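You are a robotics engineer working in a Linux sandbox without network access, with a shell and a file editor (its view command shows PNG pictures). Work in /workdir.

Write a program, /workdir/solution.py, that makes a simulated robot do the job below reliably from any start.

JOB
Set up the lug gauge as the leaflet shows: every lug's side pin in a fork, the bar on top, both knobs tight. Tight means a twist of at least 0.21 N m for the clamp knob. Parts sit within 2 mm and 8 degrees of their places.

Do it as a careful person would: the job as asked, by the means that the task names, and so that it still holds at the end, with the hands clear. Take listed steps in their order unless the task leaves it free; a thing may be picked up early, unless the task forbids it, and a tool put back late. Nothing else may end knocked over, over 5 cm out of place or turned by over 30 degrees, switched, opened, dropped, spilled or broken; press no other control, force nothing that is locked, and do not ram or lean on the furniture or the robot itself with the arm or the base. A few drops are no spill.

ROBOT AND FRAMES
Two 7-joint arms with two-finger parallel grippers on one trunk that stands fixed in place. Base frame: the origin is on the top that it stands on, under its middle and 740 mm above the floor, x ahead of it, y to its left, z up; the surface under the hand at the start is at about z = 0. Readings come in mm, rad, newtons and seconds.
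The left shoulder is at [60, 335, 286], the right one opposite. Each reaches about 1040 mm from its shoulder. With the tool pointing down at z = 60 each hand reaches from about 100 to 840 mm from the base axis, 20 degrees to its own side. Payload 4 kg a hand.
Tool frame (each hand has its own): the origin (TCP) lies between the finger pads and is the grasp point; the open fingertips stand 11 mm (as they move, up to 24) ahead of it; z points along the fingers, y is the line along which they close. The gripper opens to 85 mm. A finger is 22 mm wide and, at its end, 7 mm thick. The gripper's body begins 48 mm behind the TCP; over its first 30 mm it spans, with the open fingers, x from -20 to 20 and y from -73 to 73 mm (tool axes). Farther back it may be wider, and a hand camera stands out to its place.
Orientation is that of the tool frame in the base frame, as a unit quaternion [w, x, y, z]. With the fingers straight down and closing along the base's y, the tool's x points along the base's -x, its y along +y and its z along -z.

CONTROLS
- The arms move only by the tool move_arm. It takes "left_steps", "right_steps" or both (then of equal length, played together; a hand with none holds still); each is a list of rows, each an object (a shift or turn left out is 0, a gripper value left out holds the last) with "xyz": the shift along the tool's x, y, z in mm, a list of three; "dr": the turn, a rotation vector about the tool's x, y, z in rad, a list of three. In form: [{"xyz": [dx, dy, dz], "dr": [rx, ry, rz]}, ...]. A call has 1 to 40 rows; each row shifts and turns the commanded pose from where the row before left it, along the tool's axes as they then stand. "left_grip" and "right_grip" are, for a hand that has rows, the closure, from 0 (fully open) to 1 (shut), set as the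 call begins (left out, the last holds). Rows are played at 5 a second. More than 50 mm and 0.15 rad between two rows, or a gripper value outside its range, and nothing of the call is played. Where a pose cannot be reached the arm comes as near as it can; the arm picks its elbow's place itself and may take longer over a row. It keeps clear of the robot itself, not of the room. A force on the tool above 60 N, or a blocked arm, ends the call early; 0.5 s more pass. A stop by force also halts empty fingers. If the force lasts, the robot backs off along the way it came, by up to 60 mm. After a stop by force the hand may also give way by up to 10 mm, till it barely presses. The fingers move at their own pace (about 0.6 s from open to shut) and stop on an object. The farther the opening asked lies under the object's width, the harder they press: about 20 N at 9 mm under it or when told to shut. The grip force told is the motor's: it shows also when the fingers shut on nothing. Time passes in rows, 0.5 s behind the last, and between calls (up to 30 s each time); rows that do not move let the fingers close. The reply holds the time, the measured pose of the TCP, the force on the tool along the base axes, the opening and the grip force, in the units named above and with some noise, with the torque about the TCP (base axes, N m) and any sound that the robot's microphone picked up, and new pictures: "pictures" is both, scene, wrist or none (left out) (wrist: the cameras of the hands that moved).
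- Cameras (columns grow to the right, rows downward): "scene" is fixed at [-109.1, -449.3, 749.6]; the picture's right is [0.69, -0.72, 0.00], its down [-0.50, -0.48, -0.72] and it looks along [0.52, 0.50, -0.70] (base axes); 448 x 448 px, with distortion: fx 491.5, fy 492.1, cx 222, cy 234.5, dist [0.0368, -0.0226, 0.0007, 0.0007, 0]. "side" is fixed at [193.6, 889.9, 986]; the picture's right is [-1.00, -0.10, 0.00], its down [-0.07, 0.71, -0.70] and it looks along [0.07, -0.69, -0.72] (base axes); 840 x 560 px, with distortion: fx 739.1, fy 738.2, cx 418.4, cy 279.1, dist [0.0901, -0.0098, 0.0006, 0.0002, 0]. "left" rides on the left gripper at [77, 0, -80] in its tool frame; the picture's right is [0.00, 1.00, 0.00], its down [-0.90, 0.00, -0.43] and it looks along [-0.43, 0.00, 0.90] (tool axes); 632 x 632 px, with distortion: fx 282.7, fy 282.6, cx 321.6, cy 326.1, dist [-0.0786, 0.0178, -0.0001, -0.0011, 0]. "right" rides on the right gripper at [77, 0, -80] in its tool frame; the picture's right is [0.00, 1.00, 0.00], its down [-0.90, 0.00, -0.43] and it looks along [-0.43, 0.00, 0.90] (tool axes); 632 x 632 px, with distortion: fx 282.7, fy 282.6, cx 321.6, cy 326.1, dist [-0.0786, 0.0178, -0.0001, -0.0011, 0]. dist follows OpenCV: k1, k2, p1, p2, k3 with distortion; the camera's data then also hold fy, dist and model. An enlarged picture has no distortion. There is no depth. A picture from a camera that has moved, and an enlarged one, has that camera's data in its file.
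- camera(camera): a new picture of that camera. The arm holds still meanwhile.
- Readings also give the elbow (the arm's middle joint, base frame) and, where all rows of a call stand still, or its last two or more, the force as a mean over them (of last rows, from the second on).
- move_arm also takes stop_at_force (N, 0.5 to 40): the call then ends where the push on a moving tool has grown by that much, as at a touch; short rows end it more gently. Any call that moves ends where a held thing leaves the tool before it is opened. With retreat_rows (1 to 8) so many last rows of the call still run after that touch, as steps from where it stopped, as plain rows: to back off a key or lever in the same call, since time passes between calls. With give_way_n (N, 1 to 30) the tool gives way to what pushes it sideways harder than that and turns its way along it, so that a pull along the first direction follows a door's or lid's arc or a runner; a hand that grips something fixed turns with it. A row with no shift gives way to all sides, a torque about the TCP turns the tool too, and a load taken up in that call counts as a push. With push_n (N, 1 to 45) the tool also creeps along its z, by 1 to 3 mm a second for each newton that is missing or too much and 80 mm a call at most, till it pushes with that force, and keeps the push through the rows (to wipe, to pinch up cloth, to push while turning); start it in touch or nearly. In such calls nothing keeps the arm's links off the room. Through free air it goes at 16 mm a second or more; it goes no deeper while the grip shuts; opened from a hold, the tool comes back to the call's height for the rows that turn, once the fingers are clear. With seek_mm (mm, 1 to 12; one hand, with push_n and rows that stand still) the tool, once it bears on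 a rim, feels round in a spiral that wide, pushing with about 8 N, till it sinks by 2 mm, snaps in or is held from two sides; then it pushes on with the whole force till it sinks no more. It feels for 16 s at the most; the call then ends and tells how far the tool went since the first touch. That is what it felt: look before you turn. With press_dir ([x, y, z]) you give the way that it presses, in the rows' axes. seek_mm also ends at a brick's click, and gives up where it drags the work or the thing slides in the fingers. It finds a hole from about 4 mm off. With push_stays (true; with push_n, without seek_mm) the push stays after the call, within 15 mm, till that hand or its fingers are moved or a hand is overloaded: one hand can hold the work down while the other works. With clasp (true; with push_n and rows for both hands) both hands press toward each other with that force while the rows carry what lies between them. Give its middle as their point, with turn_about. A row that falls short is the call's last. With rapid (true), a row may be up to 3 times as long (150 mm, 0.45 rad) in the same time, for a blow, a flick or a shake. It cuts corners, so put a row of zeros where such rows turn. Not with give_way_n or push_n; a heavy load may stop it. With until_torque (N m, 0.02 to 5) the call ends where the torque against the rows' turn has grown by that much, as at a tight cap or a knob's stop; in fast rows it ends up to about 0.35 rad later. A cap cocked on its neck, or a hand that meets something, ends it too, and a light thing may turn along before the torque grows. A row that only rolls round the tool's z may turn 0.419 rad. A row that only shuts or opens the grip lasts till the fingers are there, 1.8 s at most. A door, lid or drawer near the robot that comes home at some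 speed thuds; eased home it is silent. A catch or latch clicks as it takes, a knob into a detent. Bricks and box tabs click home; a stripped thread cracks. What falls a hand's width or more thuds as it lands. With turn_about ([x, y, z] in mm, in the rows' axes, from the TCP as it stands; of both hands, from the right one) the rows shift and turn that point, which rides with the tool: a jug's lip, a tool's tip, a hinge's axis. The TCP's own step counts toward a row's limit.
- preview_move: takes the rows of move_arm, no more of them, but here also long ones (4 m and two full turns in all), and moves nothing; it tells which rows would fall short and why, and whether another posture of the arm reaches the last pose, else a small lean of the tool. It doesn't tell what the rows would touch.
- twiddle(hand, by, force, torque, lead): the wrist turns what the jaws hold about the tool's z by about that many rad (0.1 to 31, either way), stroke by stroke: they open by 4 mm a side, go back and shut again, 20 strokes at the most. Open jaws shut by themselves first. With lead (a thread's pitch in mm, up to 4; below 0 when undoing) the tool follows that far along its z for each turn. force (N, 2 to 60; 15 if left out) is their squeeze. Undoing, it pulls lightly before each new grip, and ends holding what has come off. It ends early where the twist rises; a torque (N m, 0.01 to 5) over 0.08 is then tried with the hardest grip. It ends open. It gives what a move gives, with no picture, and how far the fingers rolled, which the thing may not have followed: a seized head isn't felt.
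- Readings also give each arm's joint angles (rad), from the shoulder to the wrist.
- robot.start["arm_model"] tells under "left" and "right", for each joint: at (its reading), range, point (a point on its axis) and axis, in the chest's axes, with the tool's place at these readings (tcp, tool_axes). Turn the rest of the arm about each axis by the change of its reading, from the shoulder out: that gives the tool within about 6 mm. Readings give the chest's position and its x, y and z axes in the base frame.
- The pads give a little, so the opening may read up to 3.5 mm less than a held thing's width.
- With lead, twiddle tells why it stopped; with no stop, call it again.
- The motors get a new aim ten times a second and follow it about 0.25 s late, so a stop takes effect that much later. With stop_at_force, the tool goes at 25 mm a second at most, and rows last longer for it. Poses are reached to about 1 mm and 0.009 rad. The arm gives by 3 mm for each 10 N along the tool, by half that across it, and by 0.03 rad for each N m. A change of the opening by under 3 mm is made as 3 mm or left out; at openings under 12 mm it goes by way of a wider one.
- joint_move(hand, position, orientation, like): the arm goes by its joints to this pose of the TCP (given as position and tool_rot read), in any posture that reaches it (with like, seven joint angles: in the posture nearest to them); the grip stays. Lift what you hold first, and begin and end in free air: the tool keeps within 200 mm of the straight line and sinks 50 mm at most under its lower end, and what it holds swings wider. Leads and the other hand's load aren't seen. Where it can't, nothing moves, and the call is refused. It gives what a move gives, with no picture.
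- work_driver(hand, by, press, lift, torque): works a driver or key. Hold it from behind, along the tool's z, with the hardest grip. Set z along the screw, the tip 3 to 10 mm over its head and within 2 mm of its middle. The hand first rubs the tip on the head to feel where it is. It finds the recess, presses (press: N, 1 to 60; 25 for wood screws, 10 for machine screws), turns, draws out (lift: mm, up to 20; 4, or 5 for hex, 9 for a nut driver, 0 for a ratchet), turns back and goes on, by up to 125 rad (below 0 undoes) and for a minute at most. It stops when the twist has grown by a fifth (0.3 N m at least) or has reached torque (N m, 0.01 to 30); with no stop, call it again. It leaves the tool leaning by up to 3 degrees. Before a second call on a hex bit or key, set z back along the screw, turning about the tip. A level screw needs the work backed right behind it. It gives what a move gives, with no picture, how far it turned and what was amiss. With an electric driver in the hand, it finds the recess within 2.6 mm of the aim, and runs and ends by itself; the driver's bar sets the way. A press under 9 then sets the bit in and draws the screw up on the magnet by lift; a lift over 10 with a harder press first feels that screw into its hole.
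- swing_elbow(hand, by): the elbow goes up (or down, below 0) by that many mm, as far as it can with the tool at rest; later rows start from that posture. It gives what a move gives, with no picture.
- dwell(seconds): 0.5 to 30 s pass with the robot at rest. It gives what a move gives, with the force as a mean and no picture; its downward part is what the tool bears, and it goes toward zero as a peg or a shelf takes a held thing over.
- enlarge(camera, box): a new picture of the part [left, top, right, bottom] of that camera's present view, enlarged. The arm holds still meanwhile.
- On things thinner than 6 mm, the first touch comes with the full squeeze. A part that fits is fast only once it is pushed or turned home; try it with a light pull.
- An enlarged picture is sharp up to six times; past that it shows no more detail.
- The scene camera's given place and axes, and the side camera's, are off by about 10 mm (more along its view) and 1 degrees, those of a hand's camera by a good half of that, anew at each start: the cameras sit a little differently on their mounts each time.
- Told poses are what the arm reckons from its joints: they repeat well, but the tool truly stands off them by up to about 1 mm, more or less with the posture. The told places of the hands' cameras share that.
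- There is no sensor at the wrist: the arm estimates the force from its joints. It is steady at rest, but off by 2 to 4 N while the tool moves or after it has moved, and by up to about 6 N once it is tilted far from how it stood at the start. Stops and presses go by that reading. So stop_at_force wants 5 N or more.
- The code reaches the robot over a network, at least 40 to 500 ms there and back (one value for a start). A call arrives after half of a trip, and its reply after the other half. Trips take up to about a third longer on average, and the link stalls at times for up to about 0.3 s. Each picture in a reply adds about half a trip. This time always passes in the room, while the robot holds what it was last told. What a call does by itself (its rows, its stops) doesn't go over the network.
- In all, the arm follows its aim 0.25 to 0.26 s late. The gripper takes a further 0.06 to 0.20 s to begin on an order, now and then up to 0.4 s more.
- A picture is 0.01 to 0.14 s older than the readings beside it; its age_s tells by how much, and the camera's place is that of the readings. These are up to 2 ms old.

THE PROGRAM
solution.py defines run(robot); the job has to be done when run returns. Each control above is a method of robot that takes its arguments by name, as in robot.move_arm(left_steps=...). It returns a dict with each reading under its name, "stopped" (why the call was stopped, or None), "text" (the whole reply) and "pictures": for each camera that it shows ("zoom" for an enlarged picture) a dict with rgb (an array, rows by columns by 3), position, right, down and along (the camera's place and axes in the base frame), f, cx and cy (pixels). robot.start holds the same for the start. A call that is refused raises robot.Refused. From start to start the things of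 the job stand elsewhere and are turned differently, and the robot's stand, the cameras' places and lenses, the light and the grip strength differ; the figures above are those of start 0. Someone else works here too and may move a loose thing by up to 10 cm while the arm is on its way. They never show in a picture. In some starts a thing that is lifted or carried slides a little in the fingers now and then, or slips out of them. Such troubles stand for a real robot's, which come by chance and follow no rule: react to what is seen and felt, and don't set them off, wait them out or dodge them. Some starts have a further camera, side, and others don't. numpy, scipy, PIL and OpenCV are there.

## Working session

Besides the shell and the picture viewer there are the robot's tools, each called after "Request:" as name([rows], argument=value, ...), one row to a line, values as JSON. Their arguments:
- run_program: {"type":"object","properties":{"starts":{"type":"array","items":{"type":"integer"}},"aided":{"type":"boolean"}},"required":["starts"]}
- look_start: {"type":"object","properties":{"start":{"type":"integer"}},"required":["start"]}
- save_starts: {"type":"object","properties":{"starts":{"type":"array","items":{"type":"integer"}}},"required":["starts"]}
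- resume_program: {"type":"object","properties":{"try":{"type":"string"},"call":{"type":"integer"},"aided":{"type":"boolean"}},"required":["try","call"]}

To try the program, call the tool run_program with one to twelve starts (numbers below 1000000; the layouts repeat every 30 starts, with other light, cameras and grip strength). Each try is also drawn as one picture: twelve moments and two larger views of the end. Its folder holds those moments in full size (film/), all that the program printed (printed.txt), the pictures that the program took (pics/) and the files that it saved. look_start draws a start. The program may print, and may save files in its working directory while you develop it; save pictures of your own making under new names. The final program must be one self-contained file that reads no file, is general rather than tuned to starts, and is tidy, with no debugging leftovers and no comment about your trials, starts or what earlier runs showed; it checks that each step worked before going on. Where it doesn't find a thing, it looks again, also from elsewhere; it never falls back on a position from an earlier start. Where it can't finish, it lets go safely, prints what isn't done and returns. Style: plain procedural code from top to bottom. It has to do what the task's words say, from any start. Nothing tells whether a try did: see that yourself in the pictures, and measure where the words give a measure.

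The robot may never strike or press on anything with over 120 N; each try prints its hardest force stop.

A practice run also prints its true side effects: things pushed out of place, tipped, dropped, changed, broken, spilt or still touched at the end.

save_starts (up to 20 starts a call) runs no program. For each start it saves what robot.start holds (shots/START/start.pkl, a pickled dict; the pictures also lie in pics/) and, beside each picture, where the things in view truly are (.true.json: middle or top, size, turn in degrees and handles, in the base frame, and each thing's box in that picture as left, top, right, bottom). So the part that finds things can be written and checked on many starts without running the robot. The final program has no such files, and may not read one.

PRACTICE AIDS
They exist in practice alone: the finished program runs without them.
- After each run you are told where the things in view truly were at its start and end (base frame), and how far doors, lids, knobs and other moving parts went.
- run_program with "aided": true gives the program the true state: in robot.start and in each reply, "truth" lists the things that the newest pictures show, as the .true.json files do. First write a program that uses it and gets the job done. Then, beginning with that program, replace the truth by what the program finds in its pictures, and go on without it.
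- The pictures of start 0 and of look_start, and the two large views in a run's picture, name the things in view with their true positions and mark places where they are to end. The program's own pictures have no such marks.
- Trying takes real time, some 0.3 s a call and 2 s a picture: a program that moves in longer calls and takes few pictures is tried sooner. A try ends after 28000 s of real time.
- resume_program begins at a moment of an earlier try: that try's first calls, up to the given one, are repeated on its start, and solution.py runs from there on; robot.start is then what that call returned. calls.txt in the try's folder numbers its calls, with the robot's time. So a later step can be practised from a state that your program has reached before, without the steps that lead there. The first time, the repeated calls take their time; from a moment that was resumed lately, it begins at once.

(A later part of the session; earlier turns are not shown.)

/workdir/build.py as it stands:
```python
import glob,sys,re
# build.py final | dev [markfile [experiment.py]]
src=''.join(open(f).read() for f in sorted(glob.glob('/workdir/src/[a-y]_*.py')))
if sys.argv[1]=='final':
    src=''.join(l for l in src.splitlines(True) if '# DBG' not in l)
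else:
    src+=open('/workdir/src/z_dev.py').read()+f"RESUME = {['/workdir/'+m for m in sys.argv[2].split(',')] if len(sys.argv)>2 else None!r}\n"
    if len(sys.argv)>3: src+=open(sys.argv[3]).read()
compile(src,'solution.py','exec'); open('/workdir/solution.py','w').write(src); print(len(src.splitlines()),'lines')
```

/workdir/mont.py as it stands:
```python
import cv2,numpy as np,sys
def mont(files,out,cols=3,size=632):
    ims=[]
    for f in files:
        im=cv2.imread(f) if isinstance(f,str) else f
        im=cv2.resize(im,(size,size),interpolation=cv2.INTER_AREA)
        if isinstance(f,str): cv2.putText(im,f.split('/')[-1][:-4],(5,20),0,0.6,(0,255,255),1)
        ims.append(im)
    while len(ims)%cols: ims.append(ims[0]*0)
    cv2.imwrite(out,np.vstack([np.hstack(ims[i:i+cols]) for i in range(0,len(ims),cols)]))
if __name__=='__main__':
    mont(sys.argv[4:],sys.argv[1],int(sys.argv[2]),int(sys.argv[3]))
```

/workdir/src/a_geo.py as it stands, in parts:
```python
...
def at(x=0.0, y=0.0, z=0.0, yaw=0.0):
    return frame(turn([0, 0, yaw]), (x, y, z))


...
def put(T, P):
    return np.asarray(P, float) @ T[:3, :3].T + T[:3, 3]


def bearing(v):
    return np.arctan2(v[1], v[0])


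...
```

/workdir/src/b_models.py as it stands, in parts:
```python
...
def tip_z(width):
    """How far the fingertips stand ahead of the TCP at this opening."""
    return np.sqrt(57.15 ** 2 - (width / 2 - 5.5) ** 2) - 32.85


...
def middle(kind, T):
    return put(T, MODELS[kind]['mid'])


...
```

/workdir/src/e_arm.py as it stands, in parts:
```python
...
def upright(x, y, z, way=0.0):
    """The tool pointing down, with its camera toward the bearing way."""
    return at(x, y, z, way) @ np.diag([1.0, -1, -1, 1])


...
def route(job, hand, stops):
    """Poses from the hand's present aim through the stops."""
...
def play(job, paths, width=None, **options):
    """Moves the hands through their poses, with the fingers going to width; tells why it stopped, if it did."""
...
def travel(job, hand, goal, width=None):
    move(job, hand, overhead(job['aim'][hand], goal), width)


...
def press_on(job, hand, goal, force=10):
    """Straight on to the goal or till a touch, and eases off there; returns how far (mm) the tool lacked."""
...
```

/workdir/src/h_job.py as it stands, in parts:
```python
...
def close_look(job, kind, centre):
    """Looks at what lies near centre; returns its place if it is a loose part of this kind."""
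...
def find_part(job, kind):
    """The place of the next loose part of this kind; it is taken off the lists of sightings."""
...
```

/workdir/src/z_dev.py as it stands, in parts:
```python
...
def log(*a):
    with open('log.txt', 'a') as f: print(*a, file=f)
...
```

Request:
run_program(starts=[123,124,125,126,127,128,129,130,131,132,133,134])

```text
start 123: the program ran to its end; ended at 1682 s after 706 calls; force stops 0; side effects: none; picture: runs/043_start123/film.png
truly, at the start (base frame, mm): gauge base middle [383.0, -3.0, 42.0], turned -92.0 degrees; plated lug middle [443.0, 171.0, 22.0], turned -23.0 degrees; plated lug middle [315.0, 162.0, 18.0], turned -175.0 degrees; plated lug middle [389.0, 198.0, 22.0], turned 174.0 degrees; nest block middle [278.0, 75.0, 20.0], turned -92.0 degrees; plated lug middle [428.0, -209.0, 22.0], turned -168.0 degrees; plated lug middle [363.0, -207.0, 22.0], turned 158.0 degrees; plated lug middle [308.0, -178.0, 22.0], turned 0.0 degrees; nest block middle [273.0, -74.0, 20.0], turned -92.0 degrees; gauge bar middle [470.0, -6.0, 23.0], turned -92.0 degrees; clamp knob middle [347.0, 345.0, 8.0], turned -104.0 degrees; clamp knob middle [307.0, -270.0, 18.0], turned -83.0 degrees; gauge leaflet middle [620.0, -20.0, 133.0], turned -90.0 degrees; gauge kit board middle [358.0, -2.0, 9.0], turned -92.0 degrees; yellow cloth middle [369.0, -552.0, 18.0], its own corners [[302.0, -486.0, 1.0], [266.0, -571.0, 21.0], [469.0, -581.0, 3.0], [404.0, -450.0, 1.0]], 34% lying open
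truly, at the end (base frame, mm): gauge base middle [383.0, -3.0, 42.0], turned -92.0 degrees; plated lug middle [386.0, 85.0, 46.0], turned 178.0 degrees; plated lug middle [384.0, 19.0, 46.0], turned 178.0 degrees; plated lug middle [384.0, 52.0, 46.0], turned 178.0 degrees; nest block middle [382.0, 52.0, 36.0], turned -92.0 degrees; plated lug middle [382.0, -25.0, 46.0], turned 178.0 degrees; plated lug middle [382.0, -58.0, 46.0], turned 178.0 degrees; plated lug middle [380.0, -91.0, 46.0], turned 178.0 degrees; nest block middle [379.0, -58.0, 36.0], turned -92.0 degrees; gauge bar middle [393.0, -3.0, 55.0], turned -92.0 degrees; clamp knob middle [388.0, -131.0, 67.0], turned 112.0 degrees; clamp knob middle [396.0, 125.0, 67.0], turned -68.0 degrees; yellow cloth middle [369.0, -552.0, 18.0], its own corners [[302.0, -486.0, 1.0], [266.0, -571.0, 21.0], [469.0, -581.0, 3.0], [404.0, -450.0, 1.0]], 34% lying open; white tray middle [605.0, 530.0, 15.0], turned -90.0 degrees
Setback: test drop white
Setback: test drop gold
Setback: the part is not between the fingers
Setback: test drop black
Setback: test drop knob
The gauge is set up and both knobs are tight.

start 124: the program ran to its end; ended at 1398 s after 603 calls; force stops 0; side effects: none; picture: runs/043_start124/film.png
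truly, at the start (base frame, mm): gauge base middle [320.0, -10.0, 42.0], turned -92.0 degrees; plated lug middle [363.0, 167.0, 22.0], turned 17.0 degrees; plated lug middle [251.0, 146.0, 18.0], turned 166.0 degrees; plated lug middle [254.0, 197.0, 22.0], turned 172.0 degrees; nest block middle [163.0, 163.0, 20.0], turned -168.0 degrees; plated lug middle [379.0, -216.0, 22.0], turned -31.0 degrees; plated lug middle [289.0, -231.0, 22.0], turned 171.0 degrees; plated lug middle [240.0, -213.0, 22.0], turned -176.0 degrees; nest block middle [199.0, -82.0, 20.0], turned 132.0 degrees; gauge bar middle [407.0, -13.0, 23.0], turned -92.0 degrees; clamp knob middle [387.0, 294.0, 18.0], turned 111.0 degrees; clamp knob middle [305.0, -323.0, 18.0], turned -87.0 degrees; gauge leaflet middle [570.0, -20.0, 133.0], turned -90.0 degrees; gauge kit board middle [295.0, -10.0, 9.0], turned -92.0 degrees; yellow cloth middle [319.0, -552.0, 18.0], its own corners [[252.0, -486.0, 1.0], [216.0, -571.0, 21.0], [419.0, -581.0, 3.0], [354.0, -450.0, 1.0]], 34% lying open
truly, at the end (base frame, mm): gauge base middle [321.0, -10.0, 42.0], turned -92.0 degrees; plated lug middle [324.0, 77.0, 46.0], turned 178.0 degrees; plated lug middle [322.0, 11.0, 46.0], turned 178.0 degrees; plated lug middle [323.0, 44.0, 46.0], turned 178.0 degrees; nest block middle [320.0, 44.0, 36.0], turned -92.0 degrees; plated lug middle [321.0, -33.0, 46.0], turned 179.0 degrees; plated lug middle [318.0, -99.0, 46.0], turned 178.0 degrees; plated lug middle [319.0, -66.0, 46.0], turned 178.0 degrees; nest block middle [316.0, -66.0, 36.0], turned -92.0 degrees; gauge bar middle [330.0, -11.0, 55.0], turned -92.0 degrees; clamp knob middle [325.0, -139.0, 67.0], turned -131.0 degrees; clamp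 knob middle [334.0, 117.0, 67.0], turned -48.0 degrees; yellow cloth middle [319.0, -552.0, 18.0], its own corners [[252.0, -486.0, 1.0], [216.0, -571.0, 21.0], [419.0, -581.0, 3.0], [354.0, -450.0, 1.0]], 34% lying open; white tray middle [555.0, 530.0, 15.0], turned -90.0 degrees
Setback: test drop red
Setback: test drop gold
Setback: the part is no longer where it was
Setback: test drop black
Setback: test drop knob
The gauge is set up and both knobs are tight.

start 125: the program ran to its end; ended at 1056 s after 601 calls; force stops 0; side effects: none; picture: runs/043_start125/film.png
truly, at the start (base frame, mm): gauge base middle [384.0, 49.0, 42.0], turned -90.0 degrees; plated lug middle [294.0, 224.0, 22.0], turned 172.0 degrees; plated lug middle [488.0, 231.0, 18.0], turned 71.0 degrees; plated lug middle [311.0, 93.0, 18.0], turned -90.0 degrees; nest block middle [249.0, 145.0, 20.0], turned 78.0 degrees; plated lug middle [428.0, -168.0, 22.0], turned -25.0 degrees; plated lug middle [482.0, -149.0, 18.0], turned -92.0 degrees; plated lug middle [309.0, -156.0, 22.0], turned -174.0 degrees; nest block middle [247.0, -77.0, 20.0], turned 176.0 degrees; gauge bar middle [471.0, 48.0, 23.0], turned -90.0 degrees; clamp knob middle [286.0, 348.0, 18.0], turned -49.0 degrees; clamp knob middle [399.0, -337.0, 8.0], turned -19.0 degrees; gauge leaflet middle [627.0, -3.0, 133.0], turned -90.0 degrees; gauge kit board middle [359.0, 49.0, 9.0], turned -90.0 degrees
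truly, at the end (base frame, mm): gauge base middle [384.0, 49.0, 42.0], turned -90.0 degrees; plated lug middle [385.0, 137.0, 46.0], turned 180.0 degrees; plated lug middle [384.0, 104.0, 46.0], turned 180.0 degrees; plated lug middle [384.0, 71.0, 46.0], turned 179.0 degrees; nest block middle [381.0, 104.0, 36.0], turned -91.0 degrees; plated lug middle [384.0, -39.0, 46.0], turned 180.0 degrees; plated lug middle [384.0, -6.0, 46.0], turned 180.0 degrees; plated lug middle [384.0, 27.0, 46.0], turned 180.0 degrees; nest block middle [381.0, -6.0, 36.0], turned -90.0 degrees; gauge bar middle [437.0, 48.0, 15.0], turned -91.0 degrees; clamp knob middle [286.0, 348.0, 18.0], turned -49.0 degrees; clamp knob middle [399.0, -337.0, 8.0], turned -19.0 degrees; yellow cloth middle [369.0, -502.0, 18.0], its own corners [[302.0, -436.0, 1.0], [266.0, -521.0, 21.0], [470.0, -531.0, 3.0], [404.0, -400.0, 1.0]], 34% lying open; white tray middle [605.0, 580.0, 15.0], turned -90.0 degrees
Setback: test drop gold
Setback: test drop black
Setback: no black part was found
Setback: the arm fell short of its aim
Setback: test drop bar
Setback: no grasp fits the bar part
Setback: no grasp fits the bar part
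Setback: no grasp fits the bar part
Setback: no grasp fits the bar part
Setback: no grasp fits the bar part
Not done. Parts not set: bar, knob, knob - the knobs may not be tight.

start 126: the program ran to its end; ended at 1070 s after 599 calls; force stops 0; side effects: none; picture: runs/043_start126/film.png
truly, at the start (base frame, mm): gauge base middle [335.0, 30.0, 42.0], turned -90.0 degrees; plated lug middle [412.0, 249.0, 22.0], turned -161.0 degrees; plated lug middle [322.0, 235.0, 22.0], turned -160.0 degrees; plated lug middle [260.0, 134.0, 18.0], turned 134.0 degrees; nest block middle [154.0, 214.0, 18.0], turned 162.0 degrees; plated lug middle [258.0, -81.0, 18.0], turned 15.0 degrees; plated lug middle [418.0, -162.0, 18.0], turned -95.0 degrees; plated lug middle [247.0, -147.0, 22.0], turned 149.0 degrees; nest block middle [203.0, 8.0, 20.0], turned -146.0 degrees; gauge bar middle [422.0, 30.0, 23.0], turned -90.0 degrees; clamp knob middle [437.0, 296.0, 18.0], turned -55.0 degrees; clamp knob middle [352.0, -326.0, 8.0], turned 51.0 degrees; gauge leaflet middle [570.0, 30.0, 133.0], turned -90.0 degrees; gauge kit board middle [310.0, 30.0, 9.0], turned -90.0 degrees; white tray middle [555.0, 580.0, 15.0], turned -90.0 degrees; yellow cloth middle [319.0, -502.0, 18.0], its own corners [[252.0, -436.0, 1.0], [216.0, -521.0, 21.0], [419.0, -531.0, 3.0], [354.0, -400.0, 1.0]], 34% lying open
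truly, at the end (base frame, mm): gauge base middle [335.0, 30.0, 42.0], turned -90.0 degrees; plated lug middle [336.0, 118.0, 46.0], turned 180.0 degrees; plated lug middle [336.0, 84.0, 46.0], turned 180.0 degrees; plated lug middle [336.0, 52.0, 46.0], turned 180.0 degrees; nest block middle [333.0, 85.0, 36.0], turned -90.0 degrees; plated lug middle [335.0, 8.0, 46.0], turned -180.0 degrees; plated lug middle [336.0, -58.0, 46.0], turned -180.0 degrees; plated lug middle [335.0, -25.0, 46.0], turned -180.0 degrees; nest block middle [333.0, -25.0, 36.0], turned -90.0 degrees; gauge bar middle [386.0, 31.0, 15.0], turned -90.0 degrees; clamp knob middle [437.0, 296.0, 18.0], turned -55.0 degrees; clamp knob middle [352.0, -326.0, 8.0], turned 51.0 degrees; yellow cloth middle [319.0, -502.0, 18.0], its own corners [[252.0, -436.0, 1.0], [216.0, -521.0, 21.0], [419.0, -531.0, 3.0], [354.0, -400.0, 1.0]], 34% lying open; white tray middle [555.0, 580.0, 15.0], turned -90.0 degrees
Setback: test drop gold
Setback: the part is no longer where it was
Setback: test drop black
Setback: test drop bar
Setback: no grasp fits the bar part
Setback: no grasp fits the bar part
Setback: no grasp fits the bar part
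Setback: no grasp fits the bar part
Setback: no grasp fits the bar part
Not done. Parts not set: bar, knob, knob - the knobs may not be tight.

start 127: the program ran to its end; ended at 1438 s after 588 calls; force stops 0; side effects: none; picture: runs/043_start127/film.png
truly, at the start (base frame, mm): gauge base middle [335.0, 130.0, 42.0], turned -90.0 degrees; plated lug middle [403.0, 331.0, 22.0], turned -45.0 degrees; plated lug middle [322.0, 335.0, 22.0], turned -160.0 degrees; plated lug middle [259.0, 295.0, 18.0], turned 178.0 degrees; nest block middle [208.0, 223.0, 20.0], turned -148.0 degrees; plated lug middle [419.0, -60.0, 18.0], turned 91.0 degrees; plated lug middle [354.0, -77.0, 22.0], turned -165.0 degrees; plated lug middle [255.0, 4.0, 18.0], turned -139.0 degrees; nest block middle [183.0, -6.0, 20.0], turned 102.0 degrees; gauge bar middle [422.0, 130.0, 23.0], turned -90.0 degrees; clamp knob middle [259.0, 363.0, 18.0], turned 126.0 degrees; clamp knob middle [323.0, -240.0, 8.0], turned 95.0 degrees; gauge leaflet middle [572.0, 96.0, 133.0], turned -90.0 degrees; gauge kit board middle [310.0, 130.0, 9.0], turned -90.0 degrees; white tray middle [555.0, 680.0, 15.0], turned -90.0 degrees
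truly, at the end (base frame, mm): gauge base middle [335.0, 130.0, 42.0], turned -90.0 degrees; plated lug middle [336.0, 218.0, 46.0], turned 180.0 degrees; plated lug middle [335.0, 151.0, 46.0], turned 180.0 degrees; plated lug middle [336.0, 184.0, 46.0], turned 180.0 degrees; nest block middle [333.0, 185.0, 36.0], turned -90.0 degrees; plated lug middle [336.0, 42.0, 46.0], turned -180.0 degrees; plated lug middle [335.0, 108.0, 46.0], turned -179.0 degrees; plated lug middle [336.0, 75.0, 46.0], turned -180.0 degrees; nest block middle [333.0, 75.0, 36.0], turned -90.0 degrees; gauge bar middle [344.0, 130.0, 55.0], turned -90.0 degrees; clamp knob middle [344.0, 258.0, 67.0], turned 73.0 degrees; clamp knob middle [344.0, 2.0, 67.0], turned -93.0 degrees; yellow cloth middle [319.0, -402.0, 18.0], its own corners [[252.0, -336.0, 1.0], [216.0, -421.0, 21.0], [420.0, -431.0, 3.0], [354.0, -300.0, 1.0]], 34% lying open; white tray middle [555.0, 680.0, 15.0], turned -90.0 degrees
Setback: test drop white
Setback: test drop gold
Setback: test drop gold
Setback: test drop knob
The gauge is set up and both knobs are tight.

start 128: the program ran to its end; ended at 1527 s after 690 calls; force stops 0; side effects: none; picture: runs/043_start128/film.png
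truly, at the start (base frame, mm): gauge base middle [325.0, 13.0, 42.0], turned -92.0 degrees; plated lug middle [412.0, 232.0, 21.0], turned 123.0 degrees; plated lug middle [337.0, 199.0, 22.0], turned 118.0 degrees; plated lug middle [275.0, 205.0, 22.0], turned 90.0 degrees; nest block middle [167.0, 245.0, 20.0], turned -151.0 degrees; plated lug middle [367.0, -193.0, 22.0], turned -168.0 degrees; plated lug middle [321.0, -163.0, 22.0], turned -25.0 degrees; plated lug middle [243.0, -188.0, 22.0], turned -176.0 degrees; nest block middle [187.0, -97.0, 20.0], turned -75.0 degrees; gauge bar middle [411.0, 10.0, 23.0], turned -92.0 degrees; clamp knob middle [373.0, 352.0, 9.0], turned 174.0 degrees; clamp knob middle [308.0, -299.0, 18.0], turned 80.0 degrees; gauge leaflet middle [577.0, 45.0, 133.0], turned -90.0 degrees; gauge kit board middle [300.0, 15.0, 9.0], turned -92.0 degrees
truly, at the end (base frame, mm): gauge base middle [325.0, 14.0, 42.0], turned -92.0 degrees; plated lug middle [328.0, 69.0, 46.0], turned 178.0 degrees; plated lug middle [326.0, 36.0, 46.0], turned 178.0 degrees; plated lug middle [329.0, 102.0, 46.0], turned 178.0 degrees; nest block middle [325.0, 69.0, 36.0], turned -92.0 degrees; plated lug middle [325.0, -8.0, 46.0], turned 178.0 degrees; plated lug middle [321.0, -74.0, 46.0], turned 178.0 degrees; plated lug middle [323.0, -41.0, 46.0], turned 178.0 degrees; nest block middle [320.0, -41.0, 36.0], turned -92.0 degrees; gauge bar middle [334.0, 13.0, 55.0], turned -93.0 degrees; clamp knob middle [328.0, -115.0, 67.0], turned 11.0 degrees; clamp knob middle [339.0, 141.0, 67.0], turned 148.0 degrees; yellow cloth middle [319.0, -502.0, 18.0], its own corners [[252.0, -436.0, 1.0], [216.0, -521.0, 21.0], [419.0, -531.0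, 3.0], [354.0, -400.0, 1.0]], 34% lying open; white tray middle [555.0, 580.0, 15.0], turned -90.0 degrees
Setback: the part sits askew in the fingers
Setback: test drop white
Setback: test drop gold
Setback: stopped in row 2 (left hand): the held thing left the tool; the commanded pose is now the measured one
Setback: test drop black
Setback: test drop knob
Setback: no knob part was found
The gauge is set up and both knobs are tight.

start 129: the program ran to its end; ended at 1608 s after 662 calls; force stops 0; side effects: none; picture: runs/043_start129/film.png
truly, at the start (base frame, mm): gauge base middle [385.0, 180.0, 42.0], turned -90.0 degrees; plated lug middle [490.0, 384.0, 18.0], turned -54.0 degrees; plated lug middle [346.0, 358.0, 22.0], turned 111.0 degrees; plated lug middle [318.0, 226.0, 18.0], turned 11.0 degrees; nest block middle [252.0, 280.0, 20.0], turned 86.0 degrees; plated lug middle [313.0, 47.0, 18.0], turned 166.0 degrees; plated lug middle [488.0, -25.0, 18.0], turned -2.0 degrees; plated lug middle [320.0, -22.0, 22.0], turned 18.0 degrees; nest block middle [254.0, 131.0, 20.0], turned -155.0 degrees; gauge bar middle [472.0, 180.0, 23.0], turned -90.0 degrees; clamp knob middle [309.0, 500.0, 18.0], turned -23.0 degrees; clamp knob middle [300.0, -160.0, 9.0], turned -72.0 degrees; gauge kit board middle [360.0, 180.0, 9.0], turned -90.0 degrees; gauge leaflet middle [620.0, 180.0, 133.0], turned -90.0 degrees; yellow cloth middle [369.0, -352.0, 18.0], its own corners [[302.0, -286.0, 1.0], [266.0, -371.0, 21.0], [470.0, -381.0, 3.0], [404.0, -250.0, 1.0]], 34% lying open
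truly, at the end (base frame, mm): gauge base middle [385.0, 180.0, 42.0], turned -90.0 degrees; plated lug middle [385.0, 267.0, 46.0], turned -180.0 degrees; plated lug middle [385.0, 234.0, 46.0], turned 179.0 degrees; plated lug middle [385.0, 201.0, 46.0], turned 180.0 degrees; nest block middle [382.0, 235.0, 36.0], turned -90.0 degrees; plated lug middle [385.0, 124.0, 46.0], turned -180.0 degrees; plated lug middle [386.0, 91.0, 46.0], turned -180.0 degrees; plated lug middle [385.0, 158.0, 46.0], turned -180.0 degrees; nest block middle [383.0, 125.0, 36.0], turned -90.0 degrees; gauge bar middle [394.0, 180.0, 55.0], turned -90.0 degrees; clamp knob middle [394.0, 52.0, 67.0], turned 134.0 degrees; clamp knob middle [394.0, 308.0, 67.0], turned 41.0 degrees; yellow cloth middle [369.0, -352.0, 18.0], its own corners [[302.0, -286.0, 1.0], [266.0, -371.0, 21.0], [470.0, -381.0, 3.0], [404.0, -250.0, 1.0]], 34% lying open; white tray middle [605.0, 730.0, 15.0], turned -90.0 degrees
Setback: test drop white
Setback: test drop gold
Setback: test drop gold
Setback: the arm fell short of its aim
Setback: test drop knob
The gauge is set up and both knobs are tight.

start 130: the program ran to its end; ended at 1266 s after 556 calls; force stops 0; side effects: none; picture: runs/043_start130/film.png
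truly, at the start (base frame, mm): gauge base middle [387.0, -6.0, 42.0], turned -90.0 degrees; plated lug middle [465.0, 168.0, 21.0], turned 112.0 degrees; plated lug middle [405.0, 194.0, 22.0], turned 121.0 degrees; plated lug middle [313.0, 198.0, 22.0], turned 174.0 degrees; nest block middle [253.0, 85.0, 20.0], turned -157.0 degrees; plated lug middle [463.0, -220.0, 22.0], turned -46.0 degrees; plated lug middle [375.0, -211.0, 22.0], turned 160.0 degrees; plated lug middle [315.0, -211.0, 22.0], turned -174.0 degrees; nest block middle [269.0, -119.0, 20.0], turned -133.0 degrees; gauge bar middle [474.0, -5.0, 23.0], turned -90.0 degrees; clamp knob middle [399.0, 322.0, 18.0], turned 70.0 degrees; clamp knob middle [368.0, -326.0, 18.0], turned 91.0 degrees; gauge leaflet middle [629.0, -35.0, 133.0], turned -90.0 degrees; gauge kit board middle [362.0, -6.0, 9.0], turned -90.0 degrees; yellow cloth middle [369.0, -552.0, 18.0], its own corners [[302.0, -486.0, 1.0], [266.0, -571.0, 21.0], [470.0, -581.0, 3.0], [404.0, -450.0, 1.0]], 34% lying open
truly, at the end (base frame, mm): gauge base middle [387.0, -6.0, 42.0], turned -90.0 degrees; plated lug middle [387.0, 16.0, 46.0], turned 180.0 degrees; plated lug middle [387.0, 49.0, 46.0], turned 180.0 degrees; plated lug middle [387.0, 82.0, 46.0], turned 179.0 degrees; nest block middle [384.0, 49.0, 36.0], turned -90.0 degrees; plated lug middle [388.0, -94.0, 46.0], turned -179.0 degrees; plated lug middle [387.0, -28.0, 46.0], turned -179.0 degrees; plated lug middle [388.0, -61.0, 46.0], turned -179.0 degrees; nest block middle [385.0, -61.0, 36.0], turned -90.0 degrees; gauge bar middle [396.0, -6.0, 55.0], turned -89.0 degrees; clamp knob middle [397.0, -134.0, 67.0], turned 59.0 degrees; clamp knob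 middle [395.0, 122.0, 67.0], turned 122.0 degrees; yellow cloth middle [369.0, -552.0, 18.0], its own corners [[302.0, -486.0, 1.0], [266.0, -571.0, 21.0], [470.0, -581.0, 3.0], [404.0, -450.0, 1.0]], 34% lying open; white tray middle [605.0, 530.0, 15.0], turned -90.0 degrees
Setback: test drop gold
Setback: test drop black
Setback: the part is no longer where it was
Setback: test drop bar
Setback: test drop knob
The gauge is set up and both knobs are tight.

start 131: the program ran to its end; ended at 1520 s after 594 calls; force stops 0; side effects: none; picture: runs/043_start131/film.png
truly, at the start (base frame, mm): gauge base middle [385.0, -20.0, 42.0], turned -90.0 degrees; plated lug middle [436.0, 185.0, 22.0], turned 166.0 degrees; plated lug middle [299.0, 130.0, 18.0], turned -83.0 degrees; plated lug middle [350.0, 170.0, 23.0], turned 27.0 degrees; nest block middle [248.0, 28.0, 20.0], turned 57.0 degrees; plated lug middle [490.0, -202.0, 18.0], turned 35.0 degrees; plated lug middle [379.0, -213.0, 22.0], turned 44.0 degrees; plated lug middle [294.0, -83.0, 18.0], turned 119.0 degrees; nest block middle [271.0, -153.0, 20.0], turned 177.0 degrees; gauge bar middle [472.0, -20.0, 23.0], turned -90.0 degrees; clamp knob middle [486.0, 204.0, 18.0], turned 145.0 degrees; clamp knob middle [446.0, -324.0, 18.0], turned -80.0 degrees; gauge leaflet middle [625.0, -37.0, 133.0], turned -92.0 degrees; gauge kit board middle [360.0, -20.0, 9.0], turned -90.0 degrees
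truly, at the end (base frame, mm): gauge base middle [385.0, -20.0, 42.0], turned -90.0 degrees; plated lug middle [385.0, 35.0, 46.0], turned -180.0 degrees; plated lug middle [385.0, 2.0, 46.0], turned -180.0 degrees; plated lug middle [385.0, 67.0, 46.0], turned -179.0 degrees; nest block middle [382.0, 35.0, 36.0], turned -90.0 degrees; plated lug middle [386.0, -108.0, 46.0], turned -179.0 degrees; plated lug middle [385.0, -42.0, 46.0], turned -179.0 degrees; plated lug middle [386.0, -75.0, 46.0], turned -180.0 degrees; nest block middle [383.0, -75.0, 36.0], turned -90.0 degrees; gauge bar middle [395.0, -20.0, 55.0], turned -90.0 degrees; clamp knob middle [394.0, -148.0, 67.0], turned 6.0 degrees; clamp knob middle [394.0, 108.0, 67.0], turned -65.0 degrees; yellow cloth middle [369.0, -552.0, 18.0], its own corners [[302.0, -486.0, 1.0], [266.0, -571.0, 21.0], [469.0, -581.0, 3.0], [404.0, -450.0, 1.0]], 34% lying open; white tray middle [605.0, 530.0, 15.0], turned -90.0 degrees
Setback: test drop white
Setback: test drop black
Setback: test drop black
Setback: the arm fell short of its aim
Setback: test drop knob
The gauge is set up and both knobs are tight.

start 132: the program ran to its end; ended at 1395 s after 557 calls; force stops 0; side effects: none; picture: runs/043_start132/film.png
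truly, at the start (base frame, mm): gauge base middle [335.0, 30.0, 42.0], turned -90.0 degrees; plated lug middle [263.0, 6.0, 18.0], turned 87.0 degrees; plated lug middle [322.0, 235.0, 22.0], turned -160.0 degrees; plated lug middle [262.0, 235.0, 22.0], turned 174.0 degrees; nest block middle [200.0, 102.0, 20.0], turned 151.0 degrees; plated lug middle [422.0, -163.0, 18.0], turned 119.0 degrees; plated lug middle [266.0, -181.0, 22.0], turned 152.0 degrees; plated lug middle [261.0, -67.0, 18.0], turned -161.0 degrees; nest block middle [157.0, -147.0, 17.0], turned 89.0 degrees; gauge bar middle [422.0, 30.0, 23.0], turned -90.0 degrees; clamp knob middle [424.0, 331.0, 18.0], turned 44.0 degrees; clamp knob middle [370.0, -309.0, 12.0], turned -130.0 degrees; gauge leaflet middle [570.0, 30.0, 133.0], turned -90.0 degrees; gauge kit board middle [310.0, 30.0, 9.0], turned -90.0 degrees; white tray middle [555.0, 580.0, 15.0], turned -90.0 degrees
truly, at the end (base frame, mm): gauge base middle [335.0, 30.0, 42.0], turned -90.0 degrees; plated lug middle [336.0, 52.0, 46.0], turned 180.0 degrees; plated lug middle [335.0, 118.0, 46.0], turned -179.0 degrees; plated lug middle [336.0, 85.0, 46.0], turned -180.0 degrees; nest block middle [333.0, 85.0, 36.0], turned -90.0 degrees; plated lug middle [336.0, -58.0, 46.0], turned -180.0 degrees; plated lug middle [335.0, 7.0, 46.0], turned -179.0 degrees; plated lug middle [336.0, -25.0, 46.0], turned 179.0 degrees; nest block middle [333.0, -25.0, 36.0], turned -90.0 degrees; gauge bar middle [345.0, 30.0, 55.0], turned -90.0 degrees; clamp knob middle [344.0, 158.0, 67.0], turned -21.0 degrees; clamp knob middle [344.0, -98.0, 67.0], turned -20.0 degrees; yellow cloth middle [319.0, -502.0, 18.0], its own corners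 [[252.0, -436.0, 1.0], [216.0, -521.0, 21.0], [419.0, -531.0, 3.0], [354.0, -400.0, 1.0]], 34% lying open; white tray middle [555.0, 580.0, 15.0], turned -90.0 degrees
Setback: test drop white
Setback: test drop gold
Setback: test drop black
Setback: test drop knob
The gauge is set up and both knobs are tight.

start 133: the program ran to its end; ended at 1558 s after 710 calls; force stops 0; side effects: none; picture: runs/043_start133/film.png
truly, at the start (base frame, mm): gauge base middle [329.0, 78.0, 42.0], turned -91.0 degrees; plated lug middle [441.0, 266.0, 18.0], turned 66.0 degrees; plated lug middle [381.0, 255.0, 22.0], turned 24.0 degrees; plated lug middle [259.0, 229.0, 18.0], turned 55.0 degrees; nest block middle [174.0, 259.0, 20.0], turned 57.0 degrees; plated lug middle [422.0, -135.0, 18.0], turned -23.0 degrees; plated lug middle [276.0, -130.0, 22.0], turned -129.0 degrees; plated lug middle [261.0, -25.0, 18.0], turned 89.0 degrees; nest block middle [161.0, -38.0, 20.0], turned 57.0 degrees; gauge bar middle [416.0, 77.0, 23.0], turned -91.0 degrees; clamp knob middle [268.0, 408.0, 18.0], turned -78.0 degrees; clamp knob middle [236.0, -184.0, 18.0], turned 11.0 degrees; gauge leaflet middle [570.0, 80.0, 133.0], turned -90.0 degrees; gauge kit board middle [304.0, 78.0, 9.0], turned -91.0 degrees
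truly, at the end (base frame, mm): gauge base middle [329.0, 78.0, 42.0], turned -91.0 degrees; plated lug middle [330.0, 100.0, 46.0], turned 179.0 degrees; plated lug middle [330.0, 165.0, 46.0], turned 180.0 degrees; plated lug middle [330.0, 132.0, 46.0], turned 180.0 degrees; nest block middle [327.0, 133.0, 36.0], turned -91.0 degrees; plated lug middle [329.0, -10.0, 46.0], turned 180.0 degrees; plated lug middle [329.0, 56.0, 46.0], turned 179.0 degrees; plated lug middle [329.0, 23.0, 46.0], turned 180.0 degrees; nest block middle [326.0, 23.0, 36.0], turned -91.0 degrees; gauge bar middle [338.0, 77.0, 55.0], turned -90.0 degrees; clamp knob middle [337.0, -50.0, 67.0], turned 77.0 degrees; clamp knob middle [339.0, 206.0, 67.0], turned -63.0 degrees; yellow cloth middle [319.0, -452.0, 18.0], its own corners [[252.0, -386.0, 1.0], [216.0, -471.0, 21.0], [420.0, -481.0, 3.0], [354.0, -350.0, 1.0]], 34% lying open; white tray middle [555.0, 630.0, 15.0], turned -90.0 degrees
Setback: test drop white
Setback: the part or its seat is not as expected
Setback: test drop gold
Setback: the part is not between the fingers
Setback: test drop black
Setback: test drop knob
The gauge is set up and both knobs are tight.

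start 134: the program ran to its end; ended at 792 s after 425 calls; force stops 0; side effects: none; picture: runs/043_start134/film.png
truly, at the start (base frame, mm): gauge base middle [320.0, 140.0, 42.0], turned -90.0 degrees; plated lug middle [372.0, 345.0, 22.0], turned 166.0 degrees; plated lug middle [310.0, 313.0, 21.0], turned 162.0 degrees; plated lug middle [247.0, 345.0, 22.0], turned 174.0 degrees; nest block middle [179.0, 292.0, 20.0], turned 176.0 degrees; plated lug middle [335.0, -42.0, 19.0], turned 120.0 degrees; plated lug middle [283.0, -55.0, 22.0], turned -84.0 degrees; plated lug middle [418.0, -59.0, 18.0], turned -87.0 degrees; nest block middle [200.0, 3.0, 20.0], turned 53.0 degrees; gauge bar middle [407.0, 140.0, 23.0], turned -90.0 degrees; clamp knob middle [349.0, 451.0, 18.0], turned -62.0 degrees; clamp knob middle [308.0, -232.0, 8.0], turned -111.0 degrees; gauge leaflet middle [571.0, 117.0, 133.0], turned -89.0 degrees; gauge kit board middle [295.0, 140.0, 9.0], turned -90.0 degrees; white tray middle [555.0, 680.0, 15.0], turned -90.0 degrees
truly, at the end (base frame, mm): gauge base middle [320.0, 140.0, 42.0], turned -90.0 degrees; plated lug middle [321.0, 162.0, 46.0], turned 180.0 degrees; plated lug middle [320.0, 195.0, 46.0], turned -180.0 degrees; plated lug middle [321.0, 265.0, 38.0], turned 104.0 degrees; nest block middle [318.0, 195.0, 36.0], turned -90.0 degrees; plated lug middle [335.0, -42.0, 19.0], turned 120.0 degrees; plated lug middle [283.0, -55.0, 22.0], turned -84.0 degrees; plated lug middle [418.0, -59.0, 18.0], turned -87.0 degrees; nest block middle [318.0, 85.0, 36.0], turned -90.0 degrees; gauge bar middle [407.0, 140.0, 23.0], turned -90.0 degrees; clamp knob middle [349.0, 451.0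, 18.0], turned -62.0 degrees; clamp knob middle [308.0, -232.0, 8.0], turned -111.0 degrees; yellow cloth middle [319.0, -402.0, 18.0], its own corners [[252.0, -336.0, 1.0], [216.0, -421.0, 21.0], [419.0, -431.0, 3.0], [354.0, -300.0, 1.0]], 34% lying open; white tray middle [555.0, 680.0, 15.0], turned -90.0 degrees
Setback: test drop red
Setback: test drop gold
Setback: the part is no longer where it was
Setback: test drop gold
Setback: no gold part was found
Setback: no grasp fits the gold part
Setback: no grasp fits the gold part
Setback: no grasp fits the gold part
Setback: no grasp fits the gold part
Setback: no grasp fits the gold part
Not done. Parts not set: gold, black, black, black, bar, knob, knob - the knobs may not be tight.
```

```bash
cd /workdir && grep -B3 "MISS" runs/043_start1{25,29,31}/log.txt | cut -c14-290; grep "^close\|^mark\|TROUBLE" runs/043_start134/log.txt | tail -26 | head -16;  grep "^close bar\|^mark" runs/043_start12[56]/log.txt | grep -B1 "close bar" | cut -c10- | sed -n '3,4p;17,18p'; python mont.py m1.jpg 3 500 $(ls runs/043_start134/*close_gold.jpg | tail -2) $(ls runs/043_start126/*close_bar.jpg | tail -1)
```

```text
t125/log.txt-  press [-0.81 -0.02 -0.08] [2. 5. 3.] [-1.4, 0.7, -1.2]
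t125/log.txt-grip 11.2 20.8 [-0.1, 1.0, -1.0]
t125/log.txt-  press [ 0.58 -0.27 -1.11] [-2.  4. -0.] [-2.8, -2.5, 2.3]
t125/log.txt:MISS [247.5   9.4  53.1  -0.3 130.5] [-0.11  0.21 10.53] [ 0.  0. -0.] [1.801, 0.864, 0.157, 2.208, 1.34, 0.764, -3.007] [-0.6, -1.1, -2.4]

t129/log.txt-===== gold 463.6
t129/log.txt-close gold left [441.6 222.   15.1 -67.1  89.3] 0.54
t129/log.txt-plan left 20.8 pitch -45 tcp [  0.   -30.73  17.37] open 10.9 twist -2.71 1.41 span 597.0
t129/log.txt:MISS [ 482.9  239.9   74.7 -157.5  135.7] [ 3.21 -2.12 -7.77] [ 0.01 -0.04  0.  ] [-0.408, 1.311, -1.096, 1.147, 0.504, 1.679, 2.199] ght_wrist_force: [-0.5, -1.7, 0.2]

t131/log.txt-  press [ 0.3   0.16 -0.13] [-1. -4. -3.] [-1.0, -2.4, 0.5]
t131/log.txt-grip 11.0 23.0 [-1.6, -1.4, -0.1]
t131/log.txt-  press [ 0.37 -0.59 -1.27] [ 0.  1. -2.] [-3.6, -3.0, 3.6]
t131/log.txt:MISS [249.4  29.7  54.6  -0.1 131. ] [0.06 0.55 8.72] [ 0.  0. -0.] [1.822, 0.857, 0.206, 2.152, 1.278, 0.733, -2.901] .5, -2.3, 0.0]
close gold left [ 303.8  390.9   11.8 -161.5    0.7] 0.57
mark step 200 d 37
close gold left [256.  338.9  15.6 174.    0.2] 0.6
TROUBLE test drop gold 376.0
mark step 239 d 43
close gold left [270.5 320.9   8.5  81.8  74.5] 0.21
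close gold left [333.7 267.7  49.8 135.8  90.1] 0.39
close gold left [315.  306.3  12.4 163.1  12. ] 0.56
mark step 271 d 53
close gold right [ 436.1 -355.4   14.9  -75.8   80.2] 0.25
TROUBLE no gold part was found 473.9
mark step 298 d 57
close gold left [323.6 252.1  39.5 104.4 126.5] 0.5
TROUBLE no grasp fits the gold part 529.6
mark step 328 d 62
close gold left [323.7 252.2  39.8 104.4 126.2] 0.49
start125/log.txt:mark step 445 d 110
start125/log.txt:close bar right [437.3  81.3  11.1  89.3   2.9] 0.61
start126/log.txt:close bar left [463.   26.2  16.4 172.3   1.4] 0.14
start126/log.txt:close bar left [386.3  30.7  10.2  90.2   2.3] 0.79
```

View /workdir/m1.jpg

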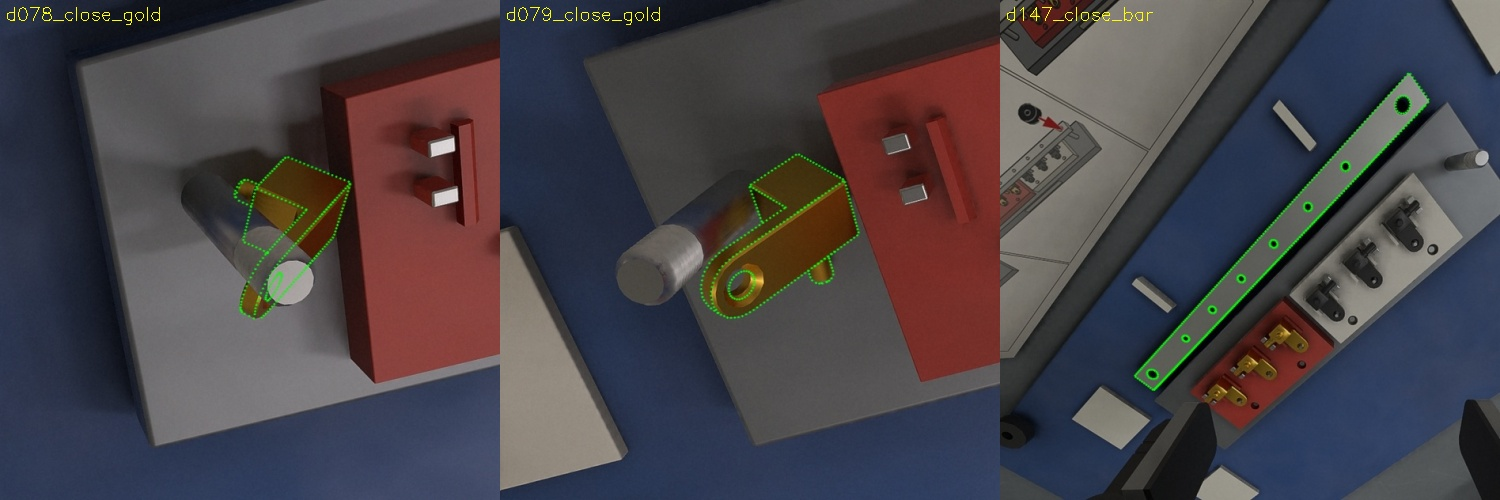

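```bash
cd /workdir && grep "^close bar\|^mark" runs/043_start126/log.txt | grep -B1 "close bar" | sed -n '3,7p'; grep "^close bar\|^mark" runs/043_start125/log.txt | grep -B1 "close bar" | sed -n '3,12p'; cat > x7.py <<'E'

def experiment(job):
    T = find_part(job, 'bar')
    for force in (5, 12):
        hand = job['hand']
        top = put(T, [0, 0, 10])
        goal = upright(*top[:2], top[2] + tip_z(0), bearing(job['base'][:, 1]))
        travel(job, hand, at(z=10) @ goal, 0)
        press_on(job, hand, at(z=-4) @ goal, 6)
        a = job['aim'][hand]
        play(job, {hand: [at(x) @ a for x in np.arange(0, 9, 1.0)]}, push_n=force)
        log(job['now']['text'])
        play(job, {hand: route(job, hand, [at(z=30) @ job['aim'][hand]])})
        T = close_look(job, 'bar', middle('bar', T))
E
M=$(grep "^close bar\|^mark" runs/043_start126/log.txt | grep -B1 "close bar" | grep mark | sed -n 2p | cut -d' ' -f3); echo $M; python build.py dev runs/043_start126/mark$M.pkl x7.py
```

```text
mark step 443 d 99
close bar left [463.   26.2  16.4 172.3   1.4] 0.14
close bar left [386.3  30.7  10.2  90.2   2.3] 0.79
mark step 482 d 112
close bar left [386.3  30.9  10.5  90.2   2. ] 0.84
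mark step 445 d 110
close bar right [437.3  81.3  11.1  89.3   2.9] 0.61
mark step 479 d 121
close bar right [437.1  48.2  10.3  89.3   0.7] 0.63
mark step 514 d 132
close bar right [437.   48.   10.1  89.4   1.2] 0.64
mark step 549 d 143
close bar right [437.   48.1  10.3  89.4   1.3] 0.66
mark step 584 d 154
close bar right [437.1  48.1  10.3  89.4   1.2] 0.66
443
1650 lines
```

Request:
resume_program(try="043_start126", call=443)

```text
start 126: the program ran to its end; ended at 852 s after 25 calls; force stops 0; side effects: none; picture: runs/044_start126/film.png
truly, at the start (base frame, mm): gauge base middle [335.0, 30.0, 42.0], turned -90.0 degrees; plated lug middle [412.0, 249.0, 22.0], turned -161.0 degrees; plated lug middle [322.0, 235.0, 22.0], turned -160.0 degrees; plated lug middle [260.0, 134.0, 18.0], turned 134.0 degrees; nest block middle [154.0, 214.0, 18.0], turned 162.0 degrees; plated lug middle [258.0, -81.0, 18.0], turned 15.0 degrees; plated lug middle [418.0, -162.0, 18.0], turned -95.0 degrees; plated lug middle [247.0, -147.0, 22.0], turned 149.0 degrees; nest block middle [203.0, 8.0, 20.0], turned -146.0 degrees; gauge bar middle [422.0, 30.0, 23.0], turned -90.0 degrees; clamp knob middle [437.0, 296.0, 18.0], turned -55.0 degrees; clamp knob middle [352.0, -326.0, 8.0], turned 51.0 degrees; gauge leaflet middle [570.0, 30.0, 133.0], turned -90.0 degrees; gauge kit board middle [310.0, 30.0, 9.0], turned -90.0 degrees; white tray middle [555.0, 580.0, 15.0], turned -90.0 degrees; yellow cloth middle [319.0, -502.0, 18.0], its own corners [[252.0, -436.0, 1.0], [216.0, -521.0, 21.0], [419.0, -531.0, 3.0], [354.0, -400.0, 1.0]], 34% lying open
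truly, at the end (base frame, mm): gauge base middle [335.0, 30.0, 42.0], turned -90.0 degrees; plated lug middle [336.0, 118.0, 46.0], turned 180.0 degrees; plated lug middle [336.0, 84.0, 46.0], turned 180.0 degrees; plated lug middle [336.0, 52.0, 46.0], turned 180.0 degrees; nest block middle [333.0, 85.0, 36.0], turned -90.0 degrees; plated lug middle [335.0, 8.0, 46.0], turned -180.0 degrees; plated lug middle [336.0, -58.0, 46.0], turned -180.0 degrees; plated lug middle [335.0, -25.0, 46.0], turned -180.0 degrees; nest block middle [333.0, -25.0, 36.0], turned -90.0 degrees; gauge bar middle [386.0, 31.0, 15.0], turned -90.0 degrees; clamp knob middle [437.0, 296.0, 18.0], turned -55.0 degrees; clamp knob middle [352.0, -326.0, 8.0], turned 51.0 degrees; gauge leaflet middle [570.0, 30.0, 133.0], turned -90.0 degrees; gauge kit board middle [310.0, 30.0, 9.0], turned -90.0 degrees; yellow cloth middle [319.0, -502.0, 18.0], its own corners [[252.0, -436.0, 1.0], [216.0, -521.0, 21.0], [419.0, -531.0, 3.0], [354.0, -400.0, 1.0]], 34% lying open
.py", line 696, in travel
    move(job, hand, overhead(job['aim'][hand], goal), width)
    ~~~~^^^^^^^^^^^^^^^^^^^^^^^^^^^^^^^^^^^^^^^^^^^^^^^^^^^^
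  File "solution.py", line 690, in move
    raise Trouble(stopped or 'the arm fell short of its aim')
<run_path>.Trouble: the arm fell short of its aim
```

```bash
cd /workdir && sleep 3; grep -v "^chest\|^right\|elbow\|torque" runs/044_start126/log.txt | cut -c1-200
```

```text
/workdir/runs/043_start126/mark443.pkl 797.6
close bar left [393.7  26.1  22.  166.6   0.8] 0.13
close bar left [386.4  30.7  10.3  90.2   2.3] 0.85
STOP stopped in row 2 (left hand): the force on the tool changed by as much as was asked; the commanded pose now lies on the row's line, as far along as the tool got 831.2
  press [ 0.69 -0.07 -3.35] [ 2. -0.  1.] [-3.2, 0.7, -0.2]
time_s: 833.8
left_position: [394.4, 30.0, 43.6]
left_tool_rot: [0.0, 1.0, -0.002, -0.002]
left_wrist_force: [-5.4, 1.8, 4.7]
left_width: 0.0
left_finger_force: 15.8
left_joint angles: [0.75, 0.691, 0.035, 1.834, -0.044, 0.62, -0.686]
left joints allow a turn about the tool's z of: [4.712, -3.316]
close bar left [386.2  30.8  10.2  90.2   2.1] 0.83
STOP stopped in row 2 (left hand): the force on the tool changed by as much as was asked; the commanded pose now lies on the row's line, as far along as the tool got 845.2
  press [-0.15  0.43 -3.5 ] [ 4. -4. -3.] [-3.6, 1.2, -0.8]
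time_s: 847.7
left_position: [390.7, 29.1, 43.9]
left_tool_rot: [-0.002, 1.0, -0.001, -0.005]
left_wrist_force: [-9.7, 2.1, 14.3]
left_width: 0.0
left_finger_force: 16.3
left_joint angles: [0.742, 0.693, 0.016, 1.833, -0.026, 0.627, -0.707]
left joints allow a turn about the tool's z of: [4.712, -3.316]
left joints allow a turn about the tool's z of: [4.014, -4.363]
Traceback (most recent call last):
  File "solution.py", line 1628, in run
    (globals().get('experiment') or resume_persist)(job, **more)
    ~~~~~~~~~~~~~~~~~~~~~~~~~~~~~~~~~~~~~~~~~~~~~~~^^^^^^^^^^^^^
  File "solution.py", line 1650, in experiment
    T = close_look(job, 'bar', middle('bar', T))
  File "solution.py", line 1133, in close_look
    views = look_twice(job, centre, radius + 20)
  File "solution.py", line 811, in look_twice
    travel(job, hand, T, FULL_WIDTH)
    ~~~~~~^^^^^^^^^^^^^^^^^^^^^^^^^^
  File "solution.py", line 696, in travel
    move(job, hand, overhead(job['aim'][hand], goal), width)
    ~~~~^^^^^^^^^^^^^^^^^^^^^^^^^^^^^^^^^^^^^^^^^^^^^^^^^^^^
  File "solution.py", line 690, in move
    raise Trouble(stopped or 'the arm fell short of its aim')
<run_path>.Trouble: the arm fell short of its aim

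END 468 calls 88 s real 22 s cpu
```

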